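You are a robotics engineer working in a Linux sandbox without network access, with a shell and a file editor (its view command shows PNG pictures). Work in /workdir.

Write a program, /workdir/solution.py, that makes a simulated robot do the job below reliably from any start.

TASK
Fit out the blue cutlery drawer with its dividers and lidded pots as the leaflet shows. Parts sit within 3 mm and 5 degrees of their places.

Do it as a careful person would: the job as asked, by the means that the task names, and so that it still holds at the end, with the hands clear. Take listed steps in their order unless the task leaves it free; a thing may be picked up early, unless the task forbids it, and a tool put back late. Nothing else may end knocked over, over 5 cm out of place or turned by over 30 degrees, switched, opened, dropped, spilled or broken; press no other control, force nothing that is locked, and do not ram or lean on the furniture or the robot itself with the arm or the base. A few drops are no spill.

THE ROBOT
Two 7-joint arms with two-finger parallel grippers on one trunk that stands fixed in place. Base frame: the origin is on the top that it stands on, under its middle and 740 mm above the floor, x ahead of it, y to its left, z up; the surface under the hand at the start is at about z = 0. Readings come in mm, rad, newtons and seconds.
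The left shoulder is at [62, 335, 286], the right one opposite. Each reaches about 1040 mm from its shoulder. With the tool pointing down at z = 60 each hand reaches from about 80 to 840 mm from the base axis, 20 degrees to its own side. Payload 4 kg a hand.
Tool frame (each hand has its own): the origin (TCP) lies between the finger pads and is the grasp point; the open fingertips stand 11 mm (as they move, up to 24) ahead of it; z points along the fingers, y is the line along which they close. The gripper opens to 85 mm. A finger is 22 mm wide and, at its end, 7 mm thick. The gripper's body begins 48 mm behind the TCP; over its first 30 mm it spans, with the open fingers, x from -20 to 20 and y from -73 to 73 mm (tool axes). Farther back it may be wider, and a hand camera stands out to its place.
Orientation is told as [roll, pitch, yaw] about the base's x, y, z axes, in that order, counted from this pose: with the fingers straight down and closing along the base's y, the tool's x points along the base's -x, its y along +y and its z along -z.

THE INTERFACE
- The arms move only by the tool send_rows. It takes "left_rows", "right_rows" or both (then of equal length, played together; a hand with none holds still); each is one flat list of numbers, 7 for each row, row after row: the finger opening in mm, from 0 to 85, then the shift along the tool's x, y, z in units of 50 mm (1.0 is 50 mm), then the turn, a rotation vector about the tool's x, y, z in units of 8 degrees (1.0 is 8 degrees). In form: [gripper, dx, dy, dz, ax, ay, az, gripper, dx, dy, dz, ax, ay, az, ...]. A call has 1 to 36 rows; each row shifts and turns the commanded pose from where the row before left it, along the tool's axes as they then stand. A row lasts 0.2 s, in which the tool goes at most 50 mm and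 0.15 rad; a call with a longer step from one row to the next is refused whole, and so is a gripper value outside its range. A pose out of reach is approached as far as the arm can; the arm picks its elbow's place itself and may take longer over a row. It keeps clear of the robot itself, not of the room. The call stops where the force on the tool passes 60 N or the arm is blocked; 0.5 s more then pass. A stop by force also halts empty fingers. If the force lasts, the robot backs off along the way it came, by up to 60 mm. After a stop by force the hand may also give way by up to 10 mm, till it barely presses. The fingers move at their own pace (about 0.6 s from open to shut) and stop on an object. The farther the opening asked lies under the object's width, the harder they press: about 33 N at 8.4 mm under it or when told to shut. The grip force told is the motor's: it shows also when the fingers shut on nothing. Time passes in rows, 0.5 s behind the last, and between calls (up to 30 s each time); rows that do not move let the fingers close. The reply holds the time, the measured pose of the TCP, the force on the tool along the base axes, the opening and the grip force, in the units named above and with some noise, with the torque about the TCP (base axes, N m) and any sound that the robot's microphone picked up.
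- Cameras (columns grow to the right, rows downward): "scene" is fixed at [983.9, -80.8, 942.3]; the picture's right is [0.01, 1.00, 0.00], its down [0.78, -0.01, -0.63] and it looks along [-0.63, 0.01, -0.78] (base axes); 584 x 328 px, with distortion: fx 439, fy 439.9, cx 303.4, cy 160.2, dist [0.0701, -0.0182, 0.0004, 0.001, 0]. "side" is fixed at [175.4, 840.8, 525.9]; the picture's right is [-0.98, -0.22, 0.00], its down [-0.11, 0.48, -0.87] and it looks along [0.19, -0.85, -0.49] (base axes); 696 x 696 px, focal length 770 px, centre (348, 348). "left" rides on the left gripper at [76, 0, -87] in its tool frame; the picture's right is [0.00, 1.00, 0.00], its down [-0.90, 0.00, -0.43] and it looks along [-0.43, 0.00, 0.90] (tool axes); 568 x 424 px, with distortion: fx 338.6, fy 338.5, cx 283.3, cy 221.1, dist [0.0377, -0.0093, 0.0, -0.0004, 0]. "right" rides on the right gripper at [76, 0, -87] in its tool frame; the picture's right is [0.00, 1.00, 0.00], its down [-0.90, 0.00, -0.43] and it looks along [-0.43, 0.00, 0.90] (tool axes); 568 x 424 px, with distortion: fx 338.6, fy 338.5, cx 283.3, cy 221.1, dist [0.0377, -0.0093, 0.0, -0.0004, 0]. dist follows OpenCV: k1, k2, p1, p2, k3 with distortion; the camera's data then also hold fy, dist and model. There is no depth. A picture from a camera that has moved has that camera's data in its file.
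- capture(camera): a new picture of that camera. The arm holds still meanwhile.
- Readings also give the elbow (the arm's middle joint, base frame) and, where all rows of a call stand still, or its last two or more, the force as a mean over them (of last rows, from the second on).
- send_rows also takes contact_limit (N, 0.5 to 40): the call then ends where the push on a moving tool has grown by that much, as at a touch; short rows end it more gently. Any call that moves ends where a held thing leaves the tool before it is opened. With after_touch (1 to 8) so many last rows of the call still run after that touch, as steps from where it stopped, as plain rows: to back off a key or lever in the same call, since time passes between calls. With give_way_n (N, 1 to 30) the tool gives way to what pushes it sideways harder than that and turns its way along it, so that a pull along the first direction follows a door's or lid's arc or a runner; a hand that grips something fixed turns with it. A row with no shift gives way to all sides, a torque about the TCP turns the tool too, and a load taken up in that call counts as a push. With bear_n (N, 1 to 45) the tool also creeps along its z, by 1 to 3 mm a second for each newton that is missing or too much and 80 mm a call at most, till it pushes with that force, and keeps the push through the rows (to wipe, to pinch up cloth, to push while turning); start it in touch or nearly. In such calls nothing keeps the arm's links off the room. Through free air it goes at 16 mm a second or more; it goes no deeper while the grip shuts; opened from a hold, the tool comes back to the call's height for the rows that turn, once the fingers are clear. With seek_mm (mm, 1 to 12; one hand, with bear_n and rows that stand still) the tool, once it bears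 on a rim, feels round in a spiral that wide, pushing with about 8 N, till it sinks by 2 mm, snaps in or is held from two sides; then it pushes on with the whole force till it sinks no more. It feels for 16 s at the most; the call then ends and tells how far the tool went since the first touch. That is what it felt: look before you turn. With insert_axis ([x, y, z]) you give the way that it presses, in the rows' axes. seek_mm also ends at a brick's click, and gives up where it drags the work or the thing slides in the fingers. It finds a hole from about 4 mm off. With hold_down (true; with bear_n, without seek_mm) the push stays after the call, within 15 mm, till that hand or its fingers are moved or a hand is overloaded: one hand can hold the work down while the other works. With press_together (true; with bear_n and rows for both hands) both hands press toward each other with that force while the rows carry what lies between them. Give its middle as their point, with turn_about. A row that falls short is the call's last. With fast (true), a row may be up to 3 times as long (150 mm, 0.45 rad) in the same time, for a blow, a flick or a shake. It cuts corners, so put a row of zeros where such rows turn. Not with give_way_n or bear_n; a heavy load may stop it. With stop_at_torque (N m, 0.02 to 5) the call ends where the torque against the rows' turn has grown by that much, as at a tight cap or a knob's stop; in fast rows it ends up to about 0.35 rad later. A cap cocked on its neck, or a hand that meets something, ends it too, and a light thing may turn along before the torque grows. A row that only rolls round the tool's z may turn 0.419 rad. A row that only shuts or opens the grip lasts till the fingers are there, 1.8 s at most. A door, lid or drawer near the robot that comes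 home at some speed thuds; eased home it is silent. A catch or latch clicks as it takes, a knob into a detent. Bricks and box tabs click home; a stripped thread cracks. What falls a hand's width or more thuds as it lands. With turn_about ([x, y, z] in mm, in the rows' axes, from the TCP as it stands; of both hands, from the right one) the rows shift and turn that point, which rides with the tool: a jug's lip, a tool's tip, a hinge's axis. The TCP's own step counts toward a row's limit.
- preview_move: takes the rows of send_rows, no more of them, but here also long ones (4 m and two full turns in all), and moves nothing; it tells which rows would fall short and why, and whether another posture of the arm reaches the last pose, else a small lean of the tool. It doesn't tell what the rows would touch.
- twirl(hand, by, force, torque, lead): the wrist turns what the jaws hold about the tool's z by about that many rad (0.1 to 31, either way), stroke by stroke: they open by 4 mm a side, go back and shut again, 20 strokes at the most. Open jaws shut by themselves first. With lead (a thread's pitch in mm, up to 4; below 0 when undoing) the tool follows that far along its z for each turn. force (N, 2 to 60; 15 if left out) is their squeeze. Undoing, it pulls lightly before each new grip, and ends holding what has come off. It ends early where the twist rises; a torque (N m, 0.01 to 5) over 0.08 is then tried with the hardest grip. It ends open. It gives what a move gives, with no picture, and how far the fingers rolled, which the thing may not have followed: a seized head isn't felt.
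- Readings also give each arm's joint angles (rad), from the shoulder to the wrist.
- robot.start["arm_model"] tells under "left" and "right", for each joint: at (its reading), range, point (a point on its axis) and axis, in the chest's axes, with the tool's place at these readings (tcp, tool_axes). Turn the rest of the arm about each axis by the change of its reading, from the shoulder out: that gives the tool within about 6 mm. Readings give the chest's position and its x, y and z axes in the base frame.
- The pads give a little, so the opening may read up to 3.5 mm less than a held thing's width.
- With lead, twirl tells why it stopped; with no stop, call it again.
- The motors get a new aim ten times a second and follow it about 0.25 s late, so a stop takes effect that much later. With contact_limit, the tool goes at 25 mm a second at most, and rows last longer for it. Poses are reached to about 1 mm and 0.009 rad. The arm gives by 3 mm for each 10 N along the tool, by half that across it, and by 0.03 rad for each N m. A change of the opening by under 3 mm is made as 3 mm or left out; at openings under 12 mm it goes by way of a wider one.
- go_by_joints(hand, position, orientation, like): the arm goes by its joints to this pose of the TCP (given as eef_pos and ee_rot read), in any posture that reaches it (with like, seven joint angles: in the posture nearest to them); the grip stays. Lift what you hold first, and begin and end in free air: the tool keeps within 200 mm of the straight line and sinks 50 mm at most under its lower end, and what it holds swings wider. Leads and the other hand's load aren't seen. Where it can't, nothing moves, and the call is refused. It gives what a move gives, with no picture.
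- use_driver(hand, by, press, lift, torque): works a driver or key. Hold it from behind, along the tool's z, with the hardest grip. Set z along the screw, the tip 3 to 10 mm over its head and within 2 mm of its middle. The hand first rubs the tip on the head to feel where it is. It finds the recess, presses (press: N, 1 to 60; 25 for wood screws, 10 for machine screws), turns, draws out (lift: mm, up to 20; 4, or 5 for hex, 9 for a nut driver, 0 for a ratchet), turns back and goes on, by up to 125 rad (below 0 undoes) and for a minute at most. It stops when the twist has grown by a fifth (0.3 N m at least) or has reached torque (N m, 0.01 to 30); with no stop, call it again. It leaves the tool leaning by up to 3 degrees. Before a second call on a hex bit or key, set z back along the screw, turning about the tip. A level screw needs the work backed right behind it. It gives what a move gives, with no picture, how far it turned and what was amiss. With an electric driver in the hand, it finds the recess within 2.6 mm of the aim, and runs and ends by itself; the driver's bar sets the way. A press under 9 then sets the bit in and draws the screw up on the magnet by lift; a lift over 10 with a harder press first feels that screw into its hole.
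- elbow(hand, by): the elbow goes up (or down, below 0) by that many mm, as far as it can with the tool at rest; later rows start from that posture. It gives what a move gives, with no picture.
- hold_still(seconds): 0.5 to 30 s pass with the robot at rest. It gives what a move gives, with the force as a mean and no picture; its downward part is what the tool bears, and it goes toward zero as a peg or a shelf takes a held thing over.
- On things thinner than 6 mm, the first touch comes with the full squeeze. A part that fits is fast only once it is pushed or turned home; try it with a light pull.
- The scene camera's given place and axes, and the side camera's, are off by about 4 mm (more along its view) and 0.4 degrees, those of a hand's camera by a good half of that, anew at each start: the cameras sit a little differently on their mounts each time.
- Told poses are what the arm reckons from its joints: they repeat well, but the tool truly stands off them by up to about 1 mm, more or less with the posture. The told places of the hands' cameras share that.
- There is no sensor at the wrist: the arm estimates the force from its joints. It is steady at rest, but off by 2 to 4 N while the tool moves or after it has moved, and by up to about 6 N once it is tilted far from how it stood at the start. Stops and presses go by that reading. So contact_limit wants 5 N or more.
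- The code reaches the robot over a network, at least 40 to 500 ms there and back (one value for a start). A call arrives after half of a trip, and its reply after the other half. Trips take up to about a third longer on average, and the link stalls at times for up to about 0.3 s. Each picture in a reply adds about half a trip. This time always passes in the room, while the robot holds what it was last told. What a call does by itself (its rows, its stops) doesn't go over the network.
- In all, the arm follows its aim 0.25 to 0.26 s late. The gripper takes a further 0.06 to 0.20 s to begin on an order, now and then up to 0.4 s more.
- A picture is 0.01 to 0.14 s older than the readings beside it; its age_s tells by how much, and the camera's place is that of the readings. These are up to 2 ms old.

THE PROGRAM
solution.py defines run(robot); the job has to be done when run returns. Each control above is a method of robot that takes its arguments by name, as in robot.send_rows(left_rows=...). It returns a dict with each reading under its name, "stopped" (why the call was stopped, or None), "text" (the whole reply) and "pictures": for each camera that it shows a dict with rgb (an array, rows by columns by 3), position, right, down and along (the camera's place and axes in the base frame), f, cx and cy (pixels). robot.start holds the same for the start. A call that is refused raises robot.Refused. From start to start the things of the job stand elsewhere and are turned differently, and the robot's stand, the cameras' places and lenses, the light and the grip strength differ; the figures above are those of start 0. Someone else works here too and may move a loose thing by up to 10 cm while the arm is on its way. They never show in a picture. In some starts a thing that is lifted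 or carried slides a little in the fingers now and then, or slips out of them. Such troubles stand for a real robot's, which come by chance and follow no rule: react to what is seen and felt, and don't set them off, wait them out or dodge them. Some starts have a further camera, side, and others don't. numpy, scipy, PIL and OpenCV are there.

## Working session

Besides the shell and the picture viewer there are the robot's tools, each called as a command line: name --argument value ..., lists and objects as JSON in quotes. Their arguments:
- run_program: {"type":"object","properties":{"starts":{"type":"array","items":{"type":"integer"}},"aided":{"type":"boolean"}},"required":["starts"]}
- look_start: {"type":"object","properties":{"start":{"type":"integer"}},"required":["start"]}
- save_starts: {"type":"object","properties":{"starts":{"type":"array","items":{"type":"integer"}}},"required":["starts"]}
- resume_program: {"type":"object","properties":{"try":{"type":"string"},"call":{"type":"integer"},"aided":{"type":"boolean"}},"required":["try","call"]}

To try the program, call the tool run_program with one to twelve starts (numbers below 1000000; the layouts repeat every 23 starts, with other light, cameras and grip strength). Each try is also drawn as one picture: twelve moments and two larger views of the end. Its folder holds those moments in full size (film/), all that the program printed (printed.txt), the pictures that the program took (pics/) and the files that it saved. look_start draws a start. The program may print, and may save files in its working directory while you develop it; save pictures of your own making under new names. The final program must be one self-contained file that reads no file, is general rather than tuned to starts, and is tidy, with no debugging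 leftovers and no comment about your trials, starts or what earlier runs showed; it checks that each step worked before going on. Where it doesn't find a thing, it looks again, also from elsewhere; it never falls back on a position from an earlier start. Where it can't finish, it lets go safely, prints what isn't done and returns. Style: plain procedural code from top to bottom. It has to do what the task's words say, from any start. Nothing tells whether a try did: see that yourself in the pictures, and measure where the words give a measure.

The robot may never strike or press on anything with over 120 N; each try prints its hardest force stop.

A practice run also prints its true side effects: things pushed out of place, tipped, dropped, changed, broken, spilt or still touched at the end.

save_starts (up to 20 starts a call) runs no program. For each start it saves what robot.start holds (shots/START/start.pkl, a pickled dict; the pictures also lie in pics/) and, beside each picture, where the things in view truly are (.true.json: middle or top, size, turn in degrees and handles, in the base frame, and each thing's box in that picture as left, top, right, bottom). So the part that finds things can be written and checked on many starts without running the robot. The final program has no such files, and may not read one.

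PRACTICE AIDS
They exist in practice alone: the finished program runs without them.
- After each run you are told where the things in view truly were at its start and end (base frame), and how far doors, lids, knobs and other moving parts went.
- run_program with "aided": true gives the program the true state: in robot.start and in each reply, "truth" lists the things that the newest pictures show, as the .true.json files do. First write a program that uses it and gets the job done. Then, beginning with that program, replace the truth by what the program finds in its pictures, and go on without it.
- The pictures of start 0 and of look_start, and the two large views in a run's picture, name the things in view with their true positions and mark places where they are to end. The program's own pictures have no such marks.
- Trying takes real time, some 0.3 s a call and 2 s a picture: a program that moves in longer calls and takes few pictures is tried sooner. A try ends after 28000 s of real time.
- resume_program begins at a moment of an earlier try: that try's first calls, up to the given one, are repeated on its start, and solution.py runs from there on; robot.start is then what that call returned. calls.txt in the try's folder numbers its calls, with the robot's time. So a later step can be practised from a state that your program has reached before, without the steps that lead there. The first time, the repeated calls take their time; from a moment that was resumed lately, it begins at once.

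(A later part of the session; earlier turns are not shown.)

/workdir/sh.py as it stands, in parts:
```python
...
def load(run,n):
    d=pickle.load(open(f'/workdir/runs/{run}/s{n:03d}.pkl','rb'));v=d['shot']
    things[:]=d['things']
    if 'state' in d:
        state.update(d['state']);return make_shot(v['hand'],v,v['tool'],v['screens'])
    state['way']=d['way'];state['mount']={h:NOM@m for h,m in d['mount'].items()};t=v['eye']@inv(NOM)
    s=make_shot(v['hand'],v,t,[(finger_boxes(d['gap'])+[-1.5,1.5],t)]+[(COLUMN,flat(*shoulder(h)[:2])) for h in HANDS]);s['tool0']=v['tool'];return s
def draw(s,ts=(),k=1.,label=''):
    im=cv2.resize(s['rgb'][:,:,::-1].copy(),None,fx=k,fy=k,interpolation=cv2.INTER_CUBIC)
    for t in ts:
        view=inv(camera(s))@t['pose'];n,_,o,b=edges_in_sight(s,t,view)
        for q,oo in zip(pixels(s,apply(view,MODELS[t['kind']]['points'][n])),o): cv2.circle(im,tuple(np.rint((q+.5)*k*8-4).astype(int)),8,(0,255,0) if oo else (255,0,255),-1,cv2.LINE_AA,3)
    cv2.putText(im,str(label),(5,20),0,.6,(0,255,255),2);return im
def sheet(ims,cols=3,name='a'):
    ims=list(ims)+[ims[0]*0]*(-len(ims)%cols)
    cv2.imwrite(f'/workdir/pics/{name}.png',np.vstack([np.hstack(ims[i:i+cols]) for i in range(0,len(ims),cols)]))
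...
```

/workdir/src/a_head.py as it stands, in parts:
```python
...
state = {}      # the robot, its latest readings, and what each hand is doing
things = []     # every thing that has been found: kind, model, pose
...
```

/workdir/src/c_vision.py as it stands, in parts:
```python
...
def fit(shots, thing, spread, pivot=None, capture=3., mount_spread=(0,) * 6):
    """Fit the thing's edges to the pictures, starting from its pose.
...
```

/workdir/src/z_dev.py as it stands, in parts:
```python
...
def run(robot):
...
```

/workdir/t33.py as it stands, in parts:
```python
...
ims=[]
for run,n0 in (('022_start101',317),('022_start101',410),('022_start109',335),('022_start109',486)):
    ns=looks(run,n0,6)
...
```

View /workdir/pics/a.png

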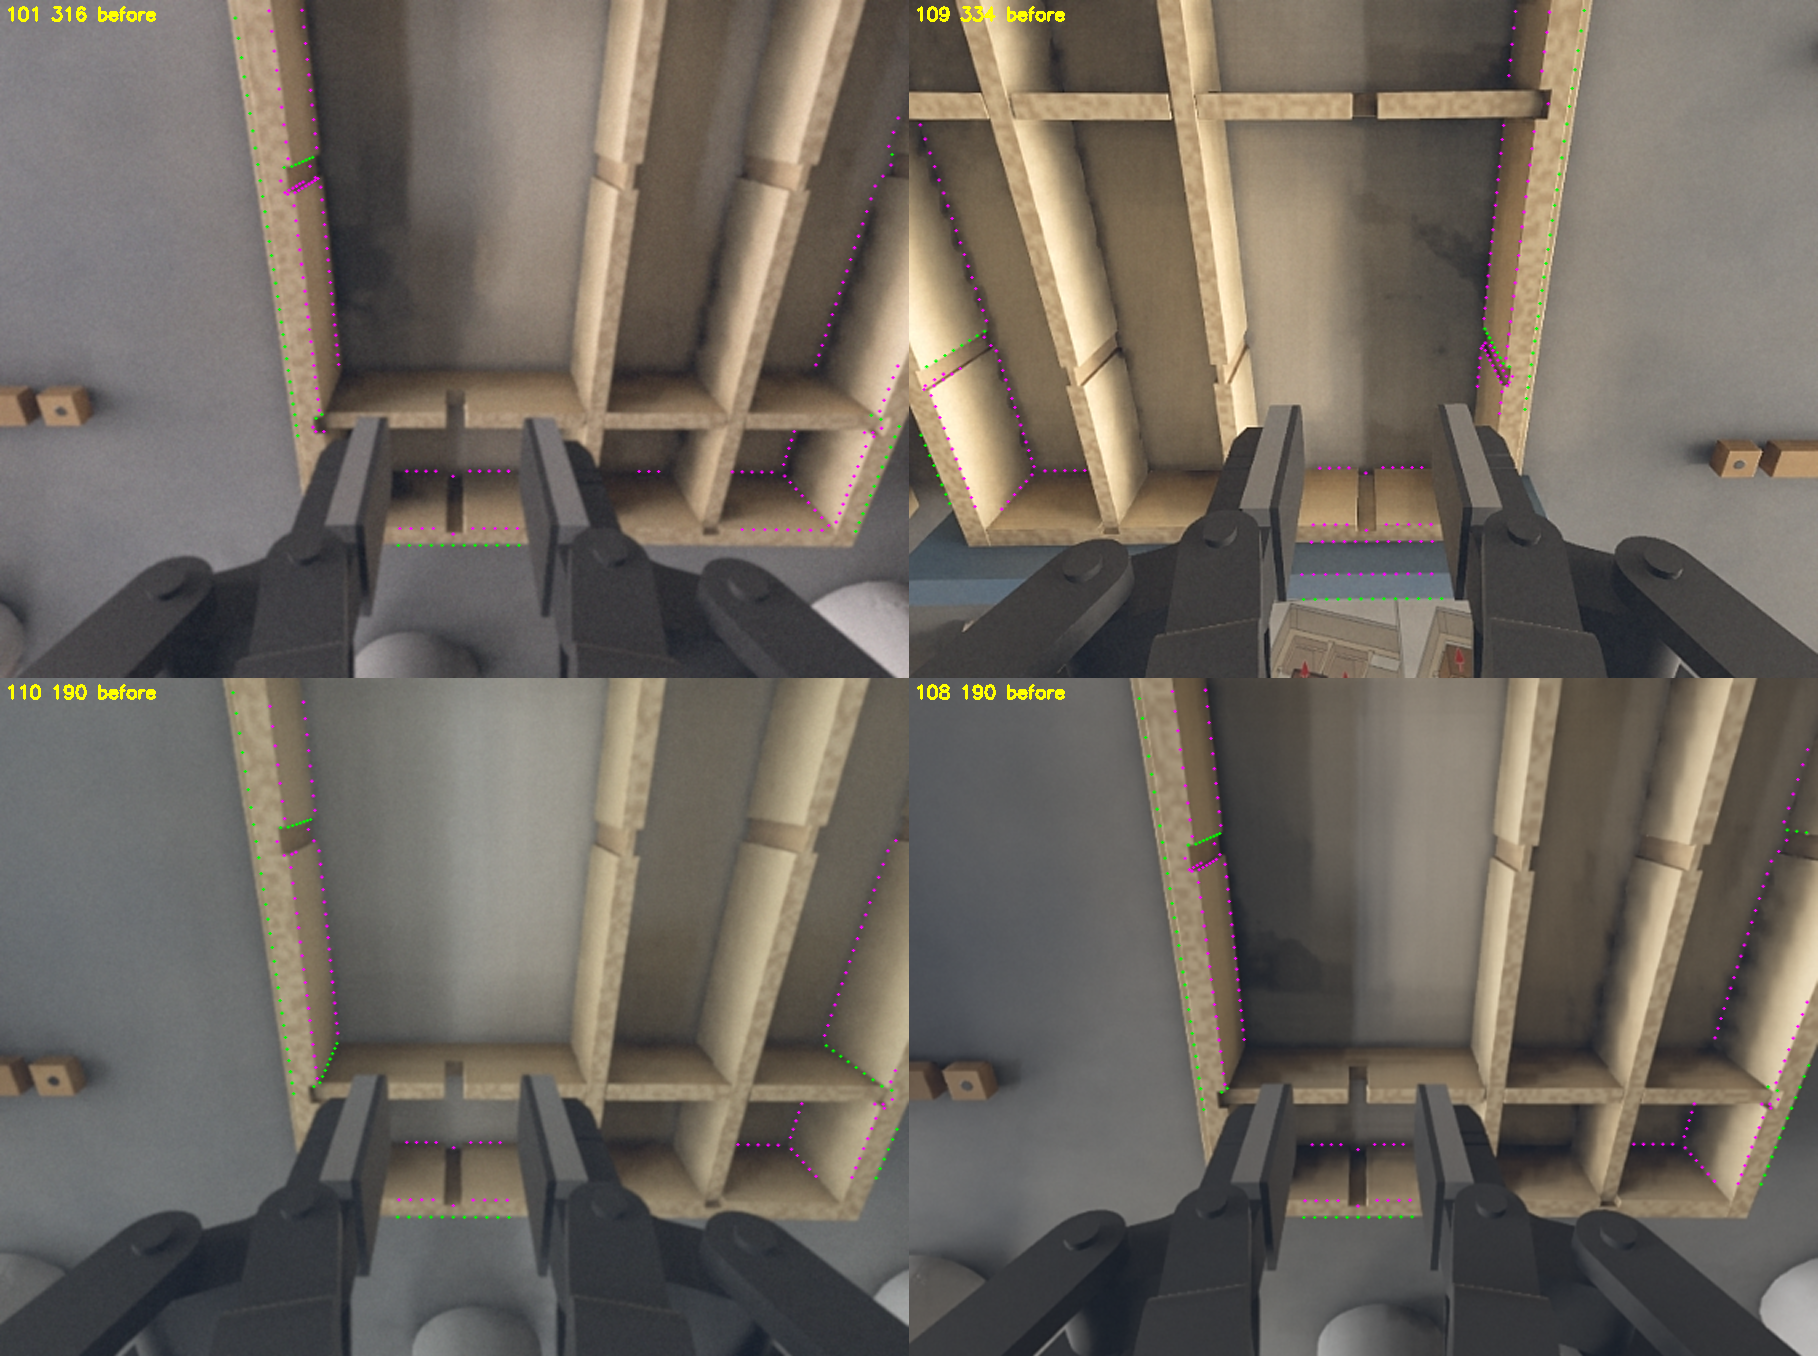

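```bash
cd /workdir; cat > t34.py <<'E'
from sh import *
ims=[]
def crop(run,n,x,y,w=110,h=110,k=4):
    s=load(run,n);d=things[0]
    d['pose']=fit([s],d,(1,1,0,0,0,.002),capture=1)[0]
    im=draw(s,[d],k,'')[y*k:(y+h)*k,x*k:(x+w)*k].copy();cv2.putText(im,f'{run[-3:]} {n}',(5,20),0,.6,(0,255,255),2);return im
ims=[crop('022_start109',334,370,0),crop('022_start109',334,350,190),crop('022_start108',190,110,0),crop('022_start108',190,140,170),
 crop('022_start109',255,110,0),crop('022_start109',255,370,0),crop('022_start108',114,110,0),crop('022_start108',114,370,0)]
sheet(ims,4)
sheet([draw(load(r,n),[things[0]],1,n) for r,n in (('022_start109',255),('022_start108',114),('022_start108',152),('022_start108',226),('022_start108',267),('022_start108',302))],3,'b')
E
python t34.py
```

```text
(no output)
```

View /workdir/pics/a.png

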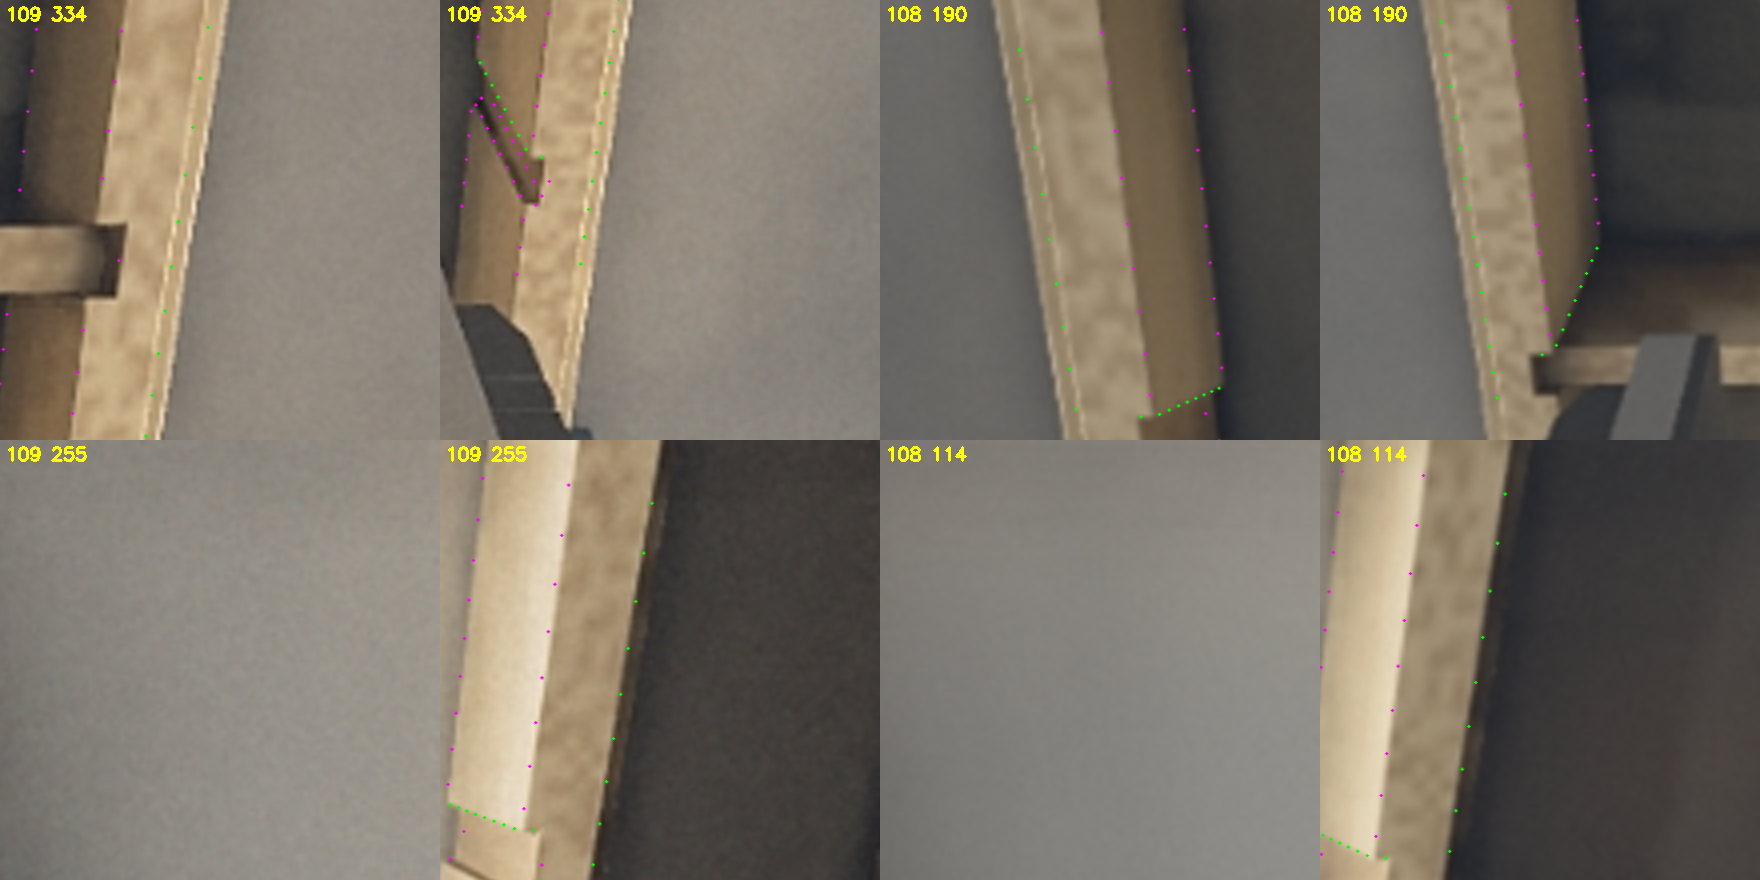

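View /workdir/pics/b.png

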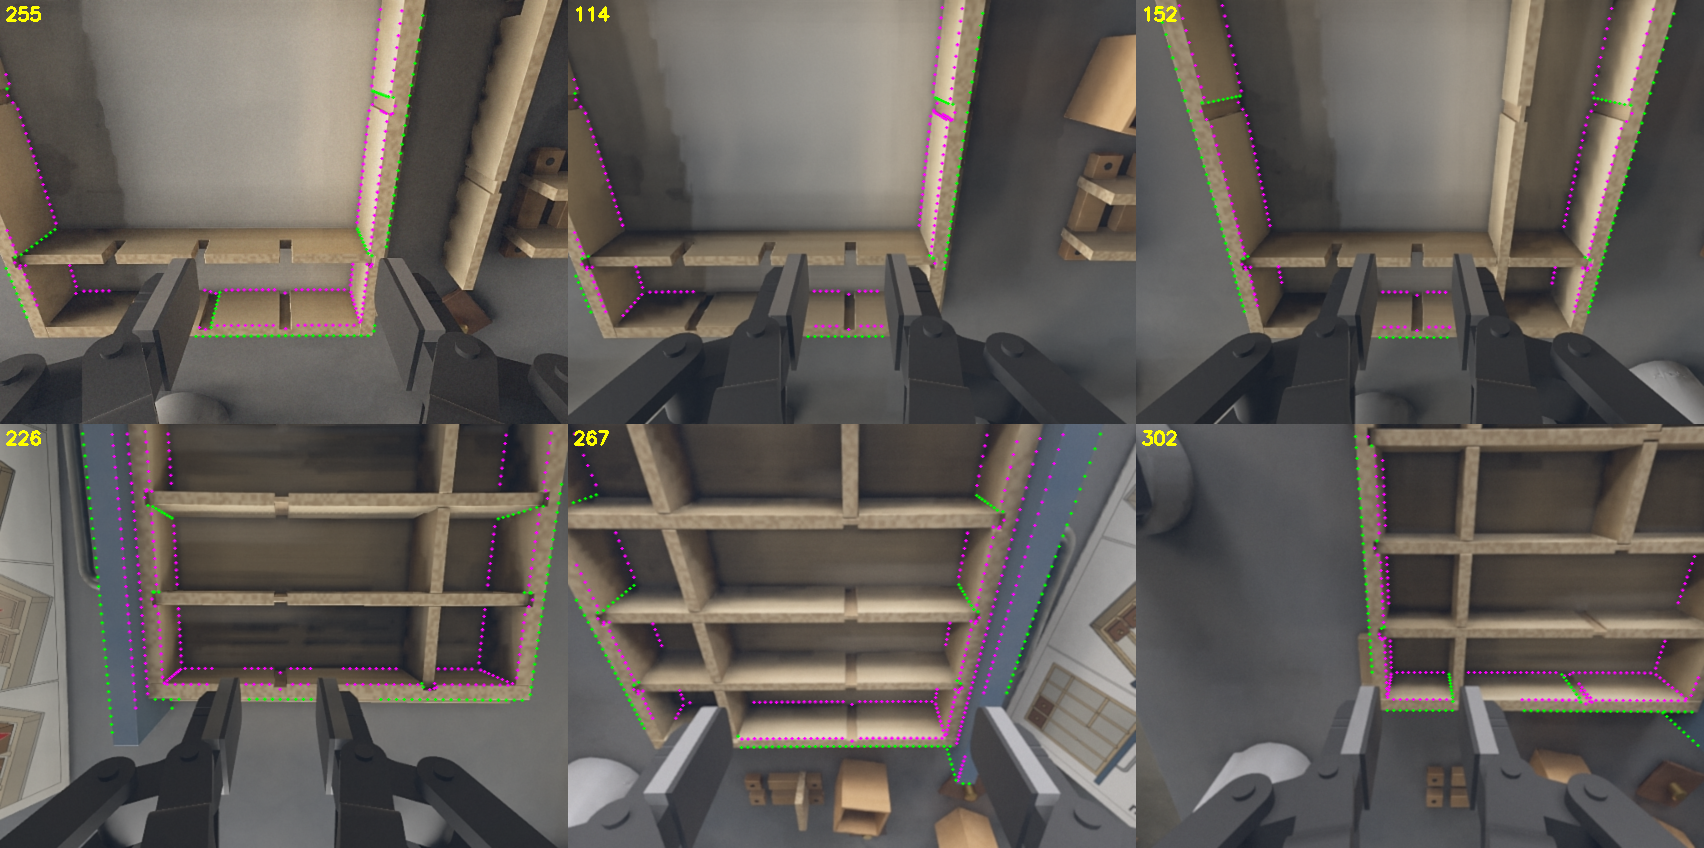

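```bash
cd /workdir; sed -n '/^156 look/,/^350 /p' runs/022_start101/log.txt | grep -vE "^[0-9]+ look" | cut -c1-210 | grep -E "##|====|!!!!|STOP"
```

```text
  ## drawer 0.91 [0.44 1.12 0.00 | 0.0 0.0 1.5]
==== take long divider [358.74 255.71 -0.25 | -3.2 1.0 -2.0] left tool [358.78 255.83  39.03] z [-0. -0. -1.] width 9 call 156
  ## confirm 0.99 [-0.02 -0.69 -0.05 | 0.0 -1.1 -1.5]
  ## confirm 0.84 [0.19 -0.44 -0.05 | -1.0 -0.6 -1.0]
  ## held 0.81 slid 0.0 [0.30 -0.30 0.43 | -0.0 -0.7 -0.7]
172 324.0 l send 10  [358.7, 254.1, 108.6] [0.002, 0.002, 3.135] F [0.3, -0.3, 0.4] 0.0 STOP stopped in row 8 (left hand): the held thing left the tool; the commanded pose is now the measured one 
!!!! TROUBLE the long divider could not be lifted call 172
==== locate long divider [358.6 253.8  25. ] call 174
  ## far 0.83 [355.98 250.22 17.55 | -1590.2 -3.1 -13.9]
  ## close 0.81 room 0.8 [356.62 249.62 19.03 | -1592.3 -0.5 -6.1]
==== plan 4.0s long divider call 208 None None None
==== plan 0.9s long divider call 208 [('left', array([ 0.  ,  0.  , 55.28]), array([-0., -0., -1.]), array([-0., -1., -0.]), 'w 9 o 29 c 6.5'), None] False [399.66 126.13 0.00 | 0.0 0.0 -1.0]
==== take long divider [358.96 300.75 -0.26 | 2.0 0.6 -2.2] left tool [359.   300.64  55.02] z [-0.  0. -1.] width 9 call 208
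  ## confirm 0.97 [0.09 -0.92 -0.17 | 2.1 -5.7 -0.1]
  ## confirm 0.95 [-1.20 -0.41 -2.94 | -2.7 8.3 -1.8]
228 447.8 l send 29 {'contact_limit': 6} [399.6, 126.9, 52.1] [0.004, 0.008, 3.142] F [0.2, 2.3, 0.0] 8.7 STOP stopped in row 27 (left hand): the force on the tool changed by as much as was asked; the commanded
  ## confirm 0.97 [1.97 0.75 -0.02 | -0.0 -1.1 -1.8]
==== plan 0.9s long divider call 231 [('left', array([  0.  , -16.36,  22.5 ]), array([0., 1., 0.]), array([-0., -0., -1.]), 'w 45 o 65 c 6.3'), ('right', array([60.  ,  0.  , 55.28]), array([-0., -0., -1.]), a
==== take long divider [356.62 249.62 19.03 | -1592.3 -0.5 -6.1] left tool [356.63 272.47  34.9 ] z [ 0.   -0.02 -1.  ] width 45 call 231
  ## confirm 1.00 [-0.41 2.99 0.30 | 10.3 0.9 5.6]
  ## confirm 0.98 [-0.73 0.62 -0.38 | 3.4 -0.3 3.1]
  ## confirm 0.77 [-4.75 -1.20 -0.87 | 4.0 51.6 3.6]
  ## confirm 0.65 [-0.15 0.07 0.77 | 2.5 0.1 0.3]
270 542.0 r send 29 {'contact_limit': 6} [368.7, -324.5, 81.1] [-0.003, -0.005, -3.14] F [0.1, 0.3, 1.1] 8.7 STOP stopped in row 12 (right hand): the force on the tool changed by as much as was asked; the comma
  ## confirm 0.82 [1.67 0.11 0.07 | 0.1 -0.2 1.6]
  ## drawer 0.90 [0.08 -0.31 0.00 | 0.0 0.0 1.2]
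==== take long divider [401.63 126.88 -0.02 | -0.0 -1.1 -2.7] left tool [401.59 126.88  39.26] z [ 0. -0. -1.] width 9 call 279
  ## confirm 0.97 [-0.24 -0.02 -0.06 | 0.0 -1.5 -1.6]
  ## confirm 0.87 [-0.27 -0.41 -0.10 | 1.1 0.1 -0.3]
  ## held 0.78 slid 0.0 [0.32 -0.16 -0.30 | -0.0 -2.5 -3.1]
  ## held 0.80 slid 0.0 [0.32 -0.20 -0.30 | -0.0 -2.5 -2.8]
  ## held 0.82 slid 0.0 [0.32 -0.20 -0.30 | -0.0 -2.5 -2.9]
  ## drawer -1.00 [-0.26 0.02 0.00 | 0.0 0.0 -0.3]
  ## aim [-0.07 0.11 56.12 | -0.0 0.5 -4.4]
  ## down [-0.03 -0.89 0.82 | -0.0 -0.5 -4.4]
  ## drawer 0.85 [-0.22 0.45 0.00 | 0.0 0.0 0.7]
  ## confirm 0.97 [0.06 -0.37 0.00 | 0.0 0.0 0.0]
  ## final [0.06 -0.37 0.00 | 0.0 0.0 0.0]
  ## drawer 0.56 [1.06 1.40 0.00 | 0.0 0.0 8.2]
==== take long divider [310.90 -323.67 0.07 | 0.1 -0.2 0.7] right tool [ 310.89 -323.68   39.35] z [ 0.  0. -1.] width 9 call 316
  ## confirm 0.74 [0.93 -0.20 0.06 | -0.0 0.1 -1.1]
  ## confirm 0.65 [4.40 0.04 -0.20 | 0.6 0.8 -0.4]
  ## held 0.48 slid 0.0 [-0.07 0.74 -0.19 | 0.0 0.8 -1.7]
  ## held 0.60 slid 5.0 [-0.06 0.66 -5.14 | -0.0 0.8 0.2]
  ## held 0.56 slid 4.8 [-0.06 0.63 -5.03 | -0.0 0.8 0.5]
  ## drawer 0.21 [-0.41 -0.53 0.00 | 0.0 0.0 -0.2]
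  ## aim [0.03 -0.18 56.09 | 2.0 0.8 -2.6]
342 658.9 r send 27 {'contact_limit': 10} [338.5, -29.1, 93.9] [0.0, 0.005, -3.133] F [-0.5, -1.1, -1.6] 8.7 STOP stopped in row 6 (right hand): the force on the tool changed by as much as was asked; the comman
  ## down [-0.44 0.33 41.59 | -0.0 -4.2 0.4]
  ## sought [-4.15 -6.76 26.00 | -0.4 -11.2 -65.8]
348 680.8 r send 33 {'contact_limit': 10} [339.2, -28.2, 104.6] [0.005, 0.0, 3.086] F [-0.8, -0.1, 1.4] 0.0 STOP stopped in row 18 (right hand): the force on the tool changed by as much as was asked; the comman
  ## press [0.06 -0.34 -27.62 | -0.0 0.0 -0.0]
349 683.0 r send 19 {'contact_limit': 22} [339.0, -28.1, 104.5] [0.003, 0.005, 3.086] F [-0.9, 0.7, 0.8] 0.0 STOP stopped in row 7 (right hand): the force on the tool changed by as much as was asked; the comman
  ## press [-0.14 -0.43 -27.52 | 2.0 5.0 0.0]
```

```bash
cd /workdir; sed -n '/^727 look/,/^765 /p' runs/022_start101/log.txt | cut -c1-200; echo; sed -n '/^542 look/,/^562 /p' runs/022_start105/log.txt | cut -c1-330; echo;  sed -n '/^610 look/,/^643 /p' runs/022_start105/log.txt | cut -c1-200
```

```text
727 look right
  ## drawer 0.86 [0.24 -0.09 0.00 | 0.0 0.0 -1.1]
==== take lid [224.35 -576.27 0.17 | -1.0 -1.2 331.8] right tool [ 224.31 -576.24   36.93] z [ 0. -0. -1.] width 16 call 727
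728 1429.2 r go_b 0  [224.4, -576.2, 220.3] [-0.005, 0.002, 2.3] F [1.4, 1.1, -0.4] 84.9  
729 1430.8 r send 4  [223.8, -576.5, 136.5] [-0.002, -0.002, 2.293] F [-0.5, -0.2, -0.4] 84.9  
730 1432.2 r send 1  [223.7, -576.1, 136.8] [-0.002, 0.0, 2.293] F [-0.2, 0.0, -0.8] 40.5  
731 look right
  ## confirm 0.81 [0.40 -1.10 -0.02 | 0.1 0.0 -0.1]
732 1434.3 r send 4  [224.9, -576.9, 97.0] [-0.002, -0.002, 2.293] F [0.6, -1.3, 0.0] 40.5  
733 1435.4 r go_b 0  [225.2, -577.5, 86.9] [-0.002, 0.0, 2.293] F [-0.1, -0.6, 0.1] 40.5  
734 1436.4 r go_b 0  [225.1, -577.4, 87.2] [-0.002, 0.0, 2.293] F [0.0, -0.6, 0.1] 40.5  
735 1437.4 r go_b 0  [225.1, -577.4, 87.1] [-0.002, 0.0, 2.293] F [0.0, -0.7, 0.0] 40.5  
736 1438.5 r go_b 0  [225.1, -577.4, 87.1] [-0.002, 0.0, 2.293] F [0.1, -0.6, 0.1] 40.5  
737 1442.7 r send 17 {'contact_limit': 10} [225.0, -576.8, 35.9] [-0.002, 0.0, 2.293] F [0.7, 0.3, 0.2] 40.5  
738 look right
  ## confirm 0.60 [-0.01 1.21 -0.13 | -1.2 -0.7 5.5]
739 1444.2 r send 1  [224.1, -576.2, 36.9] [-0.002, 0.0, 2.293] F [0.3, 0.1, -1.0] 40.5  
740 1445.6 r send 1  [224.2, -576.2, 36.8] [-0.001, 0.0, 2.302] F [0.8, 0.0, -1.5] 14.7  
741 look right
  ## held 0.68 slid -0.0 [0.53 0.36 -0.02 | -2.5 -1.0 -0.6]
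742 1448.9 r send 10  [224.3, -575.9, 133.4] [0.0, 0.002, 2.302] F [0.5, -0.9, -2.2] 14.7  
743 1450.2 r go_b 0  [226.3, -502.5, 133.3] [0.0, 0.0, 2.511] F [0.3, -2.1, -1.7] 14.7  
744 1452.0 r go_b 0  [237.3, -434.1, 133.3] [-0.003, 0.001, 2.716] F [-0.6, -1.4, -1.5] 14.7  
745 1454.0 r go_b 0  [260.2, -359.4, 133.0] [0.0, 0.0, 2.918] F [-0.6, -1.4, -1.6] 14.7  
746 1456.0 r go_b 0  [251.7, -276.6, 132.6] [0.0, 0.0, 3.126] F [-0.3, -1.4, -0.6] 14.7  
747 1457.9 r go_b 0  [234.1, -208.0, 132.7] [0.0, -0.002, -2.956] F [0.1, -1.7, -0.9] 14.7  
748 1459.5 r go_b 0  [236.1, -134.5, 132.7] [-0.004, -0.002, -2.747] F [1.3, -0.9, -0.5] 14.7  
749 look right
  ## held 0.71 slid 7.1 [-0.36 2.54 -7.12 | -2.5 -1.0 0.1]
750 1461.0 r send 1 {'contact_limit': 8} [239.1, -134.6, 131.0] [-0.002, -0.004, -2.747] F [-0.1, -1.0, -0.2] 14.7  
751 look right
  ## held 0.71 slid 10.3 [-0.39 1.86 -10.37 | -2.5 -1.1 -1.1]
  ## drawer 0.84 [-0.47 -0.20 0.00 | 0.0 0.0 -0.1]
752 1462.7 r go_b 0  [237.4, -134.8, 126.1] [-0.004, -0.004, -2.747] F [-1.3, 0.9, -0.5] 14.7  
753 1463.8 r go_b 0  [237.6, -134.6, 126.4] [-0.004, -0.002, -2.747] F [-1.1, 1.0, -0.6] 14.7  
754 1464.8 r go_b 0  [237.0, -133.2, 126.2] [-0.004, -0.002, -2.747] F [-0.5, -0.6, -0.7] 14.7  
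755 1465.8 r go_b 0  [237.5, -134.7, 126.0] [0.01, -0.003, -2.747] F [0.2, -0.4, -0.8] 14.7  
  ## aim [-0.94 -0.29 11.87 | -3.6 9.3 0.3]
756 1469.0 r send 12 {'contact_limit': 5} [237.5, -134.7, 114.2] [0.01, -0.003, -2.747] F [0.3, -0.6, 0.6] 14.7  
757 1471.3 r send 8 {'contact_limit': 10} [237.4, -134.1, 107.3] [0.017, 0.0, -2.749] F [0.0, -0.1, 0.7] 14.7 STOP stopped in row 8 (right hand): the force on the tool changed by as much as was asked;
  ## down [-0.59 -0.45 -6.83 | -9.0 14.7 -1.7]
758 1472.6 r send 1  [237.6, -134.2, 107.2] [0.011, -0.005, -2.749] F [-0.7, 0.5, -0.8] 40.5  
759 1474.4 r send 5  [236.7, -135.1, 217.9] [0.009, -0.004, -2.749] F [0.7, 0.1, -0.5] 40.5  
760 1475.8 r send 1  [236.9, -135.0, 217.5] [0.011, -0.005, -2.749] F [0.4, 0.2, -0.6] 0.0  
761 1477.0 r send 2  [234.6, -134.2, 171.5] [0.007, -0.001, -2.749] F [0.5, -0.1, 0.5] 0.0  
762 1483.5 r send 33 {'contact_limit': 10} [235.0, -134.3, 121.0] [0.005, 0.0, -2.747] F [0.3, -0.2, 0.8] 0.0 STOP stopped in row 29 (right hand): the force on the tool changed by as much as was asked
  ## press [0.72 -0.17 -4.02 | 6.0 5.0 -2.0]
763 1485.6 r send 8 {'contact_limit': 22} [235.4, -134.1, 120.9] [0.005, 0.01, -2.751] F [0.4, 1.4, 1.2] 0.0 STOP stopped in row 6 (right hand): the force on the tool changed by as much as was asked; 
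  ## press [1.17 -0.20 -3.92 | 6.0 15.0 2.1]
764 1487.2 r send 4  [234.9, -135.0, 217.0] [0.004, -0.002, -2.752] F [-0.5, -1.3, -1.6] 0.0  
!!!! TROUBLE the lid is not down in its place call 764
==== locate lid [ 235.4  -134.65   25.  ] call 764
765 1489.1 r send 1  [234.8, -134.8, 216.6] [0.005, -0.003, -2.751] F [-0.5, -1.4, -1.3] 84.9  

542 look right
  ## drawer 0.78 [-0.79 -1.02 0.00 | 0.0 0.0 1.4]
==== take lid [123.72 -418.08 -0.21 | 0.5 0.8 90.4] right tool [ 127.52 -425.27   38.87] z [-0.22  0.42 -0.88] width 16 call 542
543 937.4 r go_b 0  [127.3, -425.3, 219.9] [-0.002, -0.49, 2.052] F [-0.3, -0.6, -1.9] 40.3  
544 938.9 r send 4  [127.5, -425.3, 138.7] [0.0, -0.494, 2.052] F [-0.5, -2.4, -2.5] 40.3  
545 939.8 r send 1  [127.6, -425.5, 139.1] [0.0, -0.491, 2.053] F [-0.7, -2.1, -2.4] 40.3  
546 look right
  ## confirm 0.72 [-0.83 3.20 -0.13 | -1.5 -0.6 12.3]
547 941.8 r send 5  [126.4, -422.2, 97.8] [-0.002, -0.494, 2.054] F [-0.3, -1.5, -2.8] 40.3  
548 942.8 r go_b 0  [126.3, -422.6, 88.7] [-0.002, -0.492, 2.068] F [0.9, -0.3, -2.4] 40.3  
549 943.8 r go_b 0  [126.2, -422.4, 88.6] [0.0, -0.483, 2.066] F [1.8, 0.5, -2.1] 40.3  
550 944.7 r go_b 0  [126.9, -421.1, 88.7] [0.002, -0.483, 2.066] F [1.1, 0.5, -2.4] 40.3  
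551 945.6 r go_b 0  [126.7, -421.7, 88.6] [-0.002, -0.491, 2.069] F [0.8, -0.4, -3.3] 40.3  
552 949.7 r send 17 {'contact_limit': 10} [126.5, -422.0, 38.5] [-0.002, -0.492, 2.069] F [0.4, -0.8, -1.3] 40.3  
553 look right
  ## confirm 0.67 [-0.93 1.30 -0.22 | -1.8 -2.2 2.7]
554 950.9 r send 1  [125.3, -421.3, 38.6] [-0.002, -0.491, 2.067] F [0.9, -1.0, -0.8] 40.3  
555 952.2 r send 1  [125.3, -421.3, 38.6] [-0.002, -0.491, 2.069] F [1.0, -0.9, -0.8] 14.8  
556 look right
  ## held 0.61 slid -0.0 [0.15 0.46 -0.09 | -5.2 -2.2 -0.1]
557 955.2 r send 10  [125.3, -421.0, 134.7] [0.0, -0.491, 2.067] F [-2.1, -1.1, -3.5] 14.8  
557 go_by_joints EXC Refused('it found no way there; nothing moved')
558 957.3 r go_b 0  [139.1, -389.6, 220.8] [-0.007, -0.476, 2.215] F [2.7, -2.6, -4.7] 14.8  
558 go_by_joints EXC Refused('it found no way there; nothing moved')
559 958.5 r go_b 0  [147.9, -376.1, 220.9] [-0.021, -0.475, 2.297] F [6.1, -4.7, -2.2] 14.8  
559 go_by_joints EXC Refused('it found no way there; nothing moved')
!!!! TROUBLE the arm found no way call 559
560 960.4 r go_b 0  [125.0, -421.8, 220.4] [-0.004, -0.494, 2.07] F [1.5, -0.7, -3.8] 15.1  
561 962.3 r send 6  [125.6, -421.3, 83.0] [-0.003, -0.492, 2.072] F [0.4, -2.2, -2.6] 15.1  
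562 967.8 r send 29 {'contact_limit': 6} [125.5, -420.3, 39.5] [-0.005, -0.494, 2.071] F [-0.8, -0.2, -2.8] 15.1 STOP stopped in row 24 (right hand): the force on the tool changed by as much as was asked; the commanded pose now lies on the row's line, as far along as  

610 look right
  ## drawer 0.95 [0.07 1.41 0.00 | 0.0 0.0 -0.8]
==== take lid [121.57 -413.67 -0.04 | -1.0 -0.3 -3072.6] right tool [ 127.71 -418.98   39.04] z [-0.35  0.31 -0.88] width 16 call 610
611 1104.0 r go_b 0  [127.4, -418.8, 219.9] [-0.003, -0.49, 2.431] F [1.5, -0.9, -1.9] 85.1  
612 1105.5 r send 4  [127.7, -419.1, 138.8] [-0.004, -0.494, 2.423] F [-0.2, -0.1, -1.9] 85.1  
613 1107.0 r send 1  [127.6, -419.1, 138.8] [-0.003, -0.491, 2.422] F [-0.4, -0.3, -1.3] 39.5  
614 look right
  ## confirm 0.73 [-0.76 0.19 -0.24 | 0.5 1.8 6.4]
615 1108.8 r send 4  [128.5, -419.0, 99.1] [-0.003, -0.492, 2.422] F [-1.0, -1.0, -3.7] 39.5  
616 1109.8 r go_b 0  [128.2, -418.6, 88.5] [-0.001, -0.492, 2.431] F [-0.3, -1.8, -1.2] 39.5  
617 1110.7 r go_b 0  [128.6, -419.6, 88.5] [0.002, -0.487, 2.429] F [-0.1, -1.3, -0.4] 39.5  
618 1111.7 r go_b 0  [128.5, -419.3, 89.5] [0.002, -0.487, 2.429] F [-0.2, -1.3, 0.1] 39.5  
619 1112.5 r go_b 0  [128.4, -419.2, 89.4] [0.002, -0.487, 2.429] F [-0.2, -1.3, 0.1] 39.5  
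620 1116.6 r send 17 {'contact_limit': 10} [128.6, -419.4, 38.4] [0.002, -0.489, 2.43] F [0.7, 0.3, -1.9] 39.5  
621 look right
  ## confirm 0.59 [1.21 -0.78 -0.04 | 2.3 1.7 -0.6]
622 1117.8 r send 1  [127.1, -417.7, 38.6] [0.002, -0.487, 2.429] F [0.0, -0.3, -2.1] 39.5  
623 1119.1 r send 1  [127.2, -417.8, 38.6] [0.002, -0.487, 2.429] F [0.1, -0.2, -2.2] 16.0  
624 look right
  ## held 0.81 slid 0.0 [-0.48 -0.24 0.19 | 1.7 1.7 -1.3]
625 1122.2 r send 10  [127.1, -418.2, 135.2] [0.002, -0.487, 2.429] F [-1.6, -1.1, -3.3] 16.0  
626 1123.8 r go_b 0  [142.0, -354.9, 135.1] [0.0, -0.48, 2.731] F [3.1, -2.2, -2.4] 14.8  
627 1125.8 r go_b 0  [152.4, -290.6, 134.9] [0.005, -0.487, 3.028] F [-1.2, -2.4, -3.0] 14.8  
628 1127.7 r go_b 0  [165.6, -226.3, 134.5] [0.006, -0.491, -2.955] F [-0.7, 0.6, -1.3] 14.8  
629 1129.2 r go_b 0  [177.9, -162.2, 135.4] [0.0, -0.488, -2.646] F [2.8, -1.6, 0.3] 14.8  
630 1130.6 r go_b 0  [191.4, -98.1, 134.7] [0.003, -0.492, -2.351] F [-0.7, 0.1, 1.2] 14.8  
631 look right
  ## held 0.45 slid 4.0 [-0.61 1.00 -3.77 | 1.5 1.9 -139.6]
632 1132.1 r send 2 {'contact_limit': 8} [188.5, -98.5, 129.5] [0.003, -0.492, -2.353] F [-0.2, 1.3, -1.0] 14.8  
633 look right
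  ## held 0.52 slid 2.4 [-3.01 2.71 -2.15 | 1.4 2.0 -204.4]
  ## drawer -1.00 [-0.24 -0.40 0.00 | 0.0 0.0 -0.3]
634 1133.8 r go_b 0  [187.0, -100.7, 120.4] [0.0, -0.492, -2.149] F [0.3, 0.1, -0.6] 14.8  
  ## aim [-0.07 -0.16 12.17 | -0.6 -0.6 -1.2]
635 1137.2 r send 12 {'contact_limit': 5} [187.4, -100.9, 110.4] [0.0, -0.492, -2.149] F [1.1, 0.8, 0.3] 14.8 STOP stopped in row 12 (right hand): the force on the tool changed by as much as was asked
  ## down [0.13 0.24 2.17 | -0.6 -0.6 -1.2]
636 1138.5 r send 1  [187.4, -100.9, 110.4] [0.0, -0.492, -2.149] F [1.2, 0.7, -0.2] 40.9  
637 1140.1 r send 5  [187.2, -101.2, 220.9] [0.0, -0.488, -2.148] F [0.4, 1.9, -2.3] 40.9  
638 1141.4 r send 1  [187.1, -101.2, 220.4] [0.0, -0.491, -2.15] F [0.5, 2.0, -2.0] 0.0  
639 1142.5 r send 2  [186.0, -102.3, 173.9] [0.0, -0.494, -2.148] F [1.1, 1.8, 0.5] 0.0  
640 1149.2 r send 33 {'contact_limit': 10} [185.9, -102.5, 123.5] [0.0, -0.49, -2.148] F [1.4, -0.2, -0.4] 0.0 STOP stopped in row 30 (right hand): the force on the tool changed by as much as was aske
  ## press [-1.56 0.11 -3.89 | -0.9 1.0 -1.8]
641 1151.2 r send 8 {'contact_limit': 22} [185.9, -102.1, 123.5] [0.0, -0.49, -2.148] F [0.6, -0.3, 1.1] 0.0 STOP stopped in row 7 (right hand): the force on the tool changed by as much as was asked; 
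  ## press [-1.27 -0.11 -4.04 | -0.9 1.0 -1.8]
642 1152.7 r send 4  [185.1, -103.1, 219.2] [0.0, -0.487, -2.15] F [1.4, 1.8, -0.5] 0.0  
!!!! TROUBLE the lid is not down in its place call 642
==== locate lid [ 184.68 -104.17   25.  ] call 642
643 1154.5 r send 1  [185.3, -103.3, 218.7] [0.0, -0.49, -2.15] F [1.5, 1.6, -0.3] 85.1  
```

```bash
cd /workdir; cat > t34.py <<'E'
from sh import *
ims=[]
for run,ns in (('022_start101',(741,749,751)),('022_start105',(624,631,633))):
    for n in ns:
        s=load(run,n);w=state['ways'][0];th=w['thing'];th['pose']=s['tool']@w['held']
        ims.append(draw(s,[th],2,f'{run[-3:]} {n} prior')[300:848,250:900].copy());cv2.putText(ims[-1],f'{run[-3:]} {n} prior',(5,20),0,.6,(0,255,255),2)
sheet(ims,3)
E
python t34.py; grep -A12 "locate lid \[ 235" runs/022_start101/log.txt | head -3;  grep -E "## (far|close)" runs/022_start101/log.txt | tail -4; grep -E "## (far|close)" runs/022_start105/log.txt | tail -4
```

```text
==== locate lid [ 235.4  -134.65   25.  ] call 764
765 1489.1 r send 1  [234.8, -134.8, 216.6] [0.005, -0.003, -2.751] F [-0.5, -1.4, -1.3] 84.9  
766 1491.5 r go_b 0  [294.2, -170.2, 322.2] [-0.002, -0.176, 2.62] F [-1.2, 1.5, -2.3] 84.9  
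  ## far 0.94 [224.65 -577.51 0.02 | -35.9 -26.3 331.2]
  ## close 0.88 room -1.5 [224.53 -576.95 -0.76 | -14.5 -15.6 336.2]
  ## far 0.80 [239.73 -133.97 70.97 | 148.2 -63.1 -1570.5]
  ## close 0.82 room 0.1 [238.85 -133.52 71.01 | 93.0 -107.9 -1565.6]
  ## far 0.97 [123.57 -414.77 -0.07 | -30.2 -7.2 -1498.8]
  ## close 0.46 room -0.6 [123.59 -414.56 0.10 | -11.6 -31.9 -3072.3]
  ## far 0.89 [187.87 -97.82 71.54 | 153.4 47.4 -1669.0]
  ## close 0.63 room 0.1 [187.40 -98.00 72.20 | 80.0 -63.5 -106.3]
```

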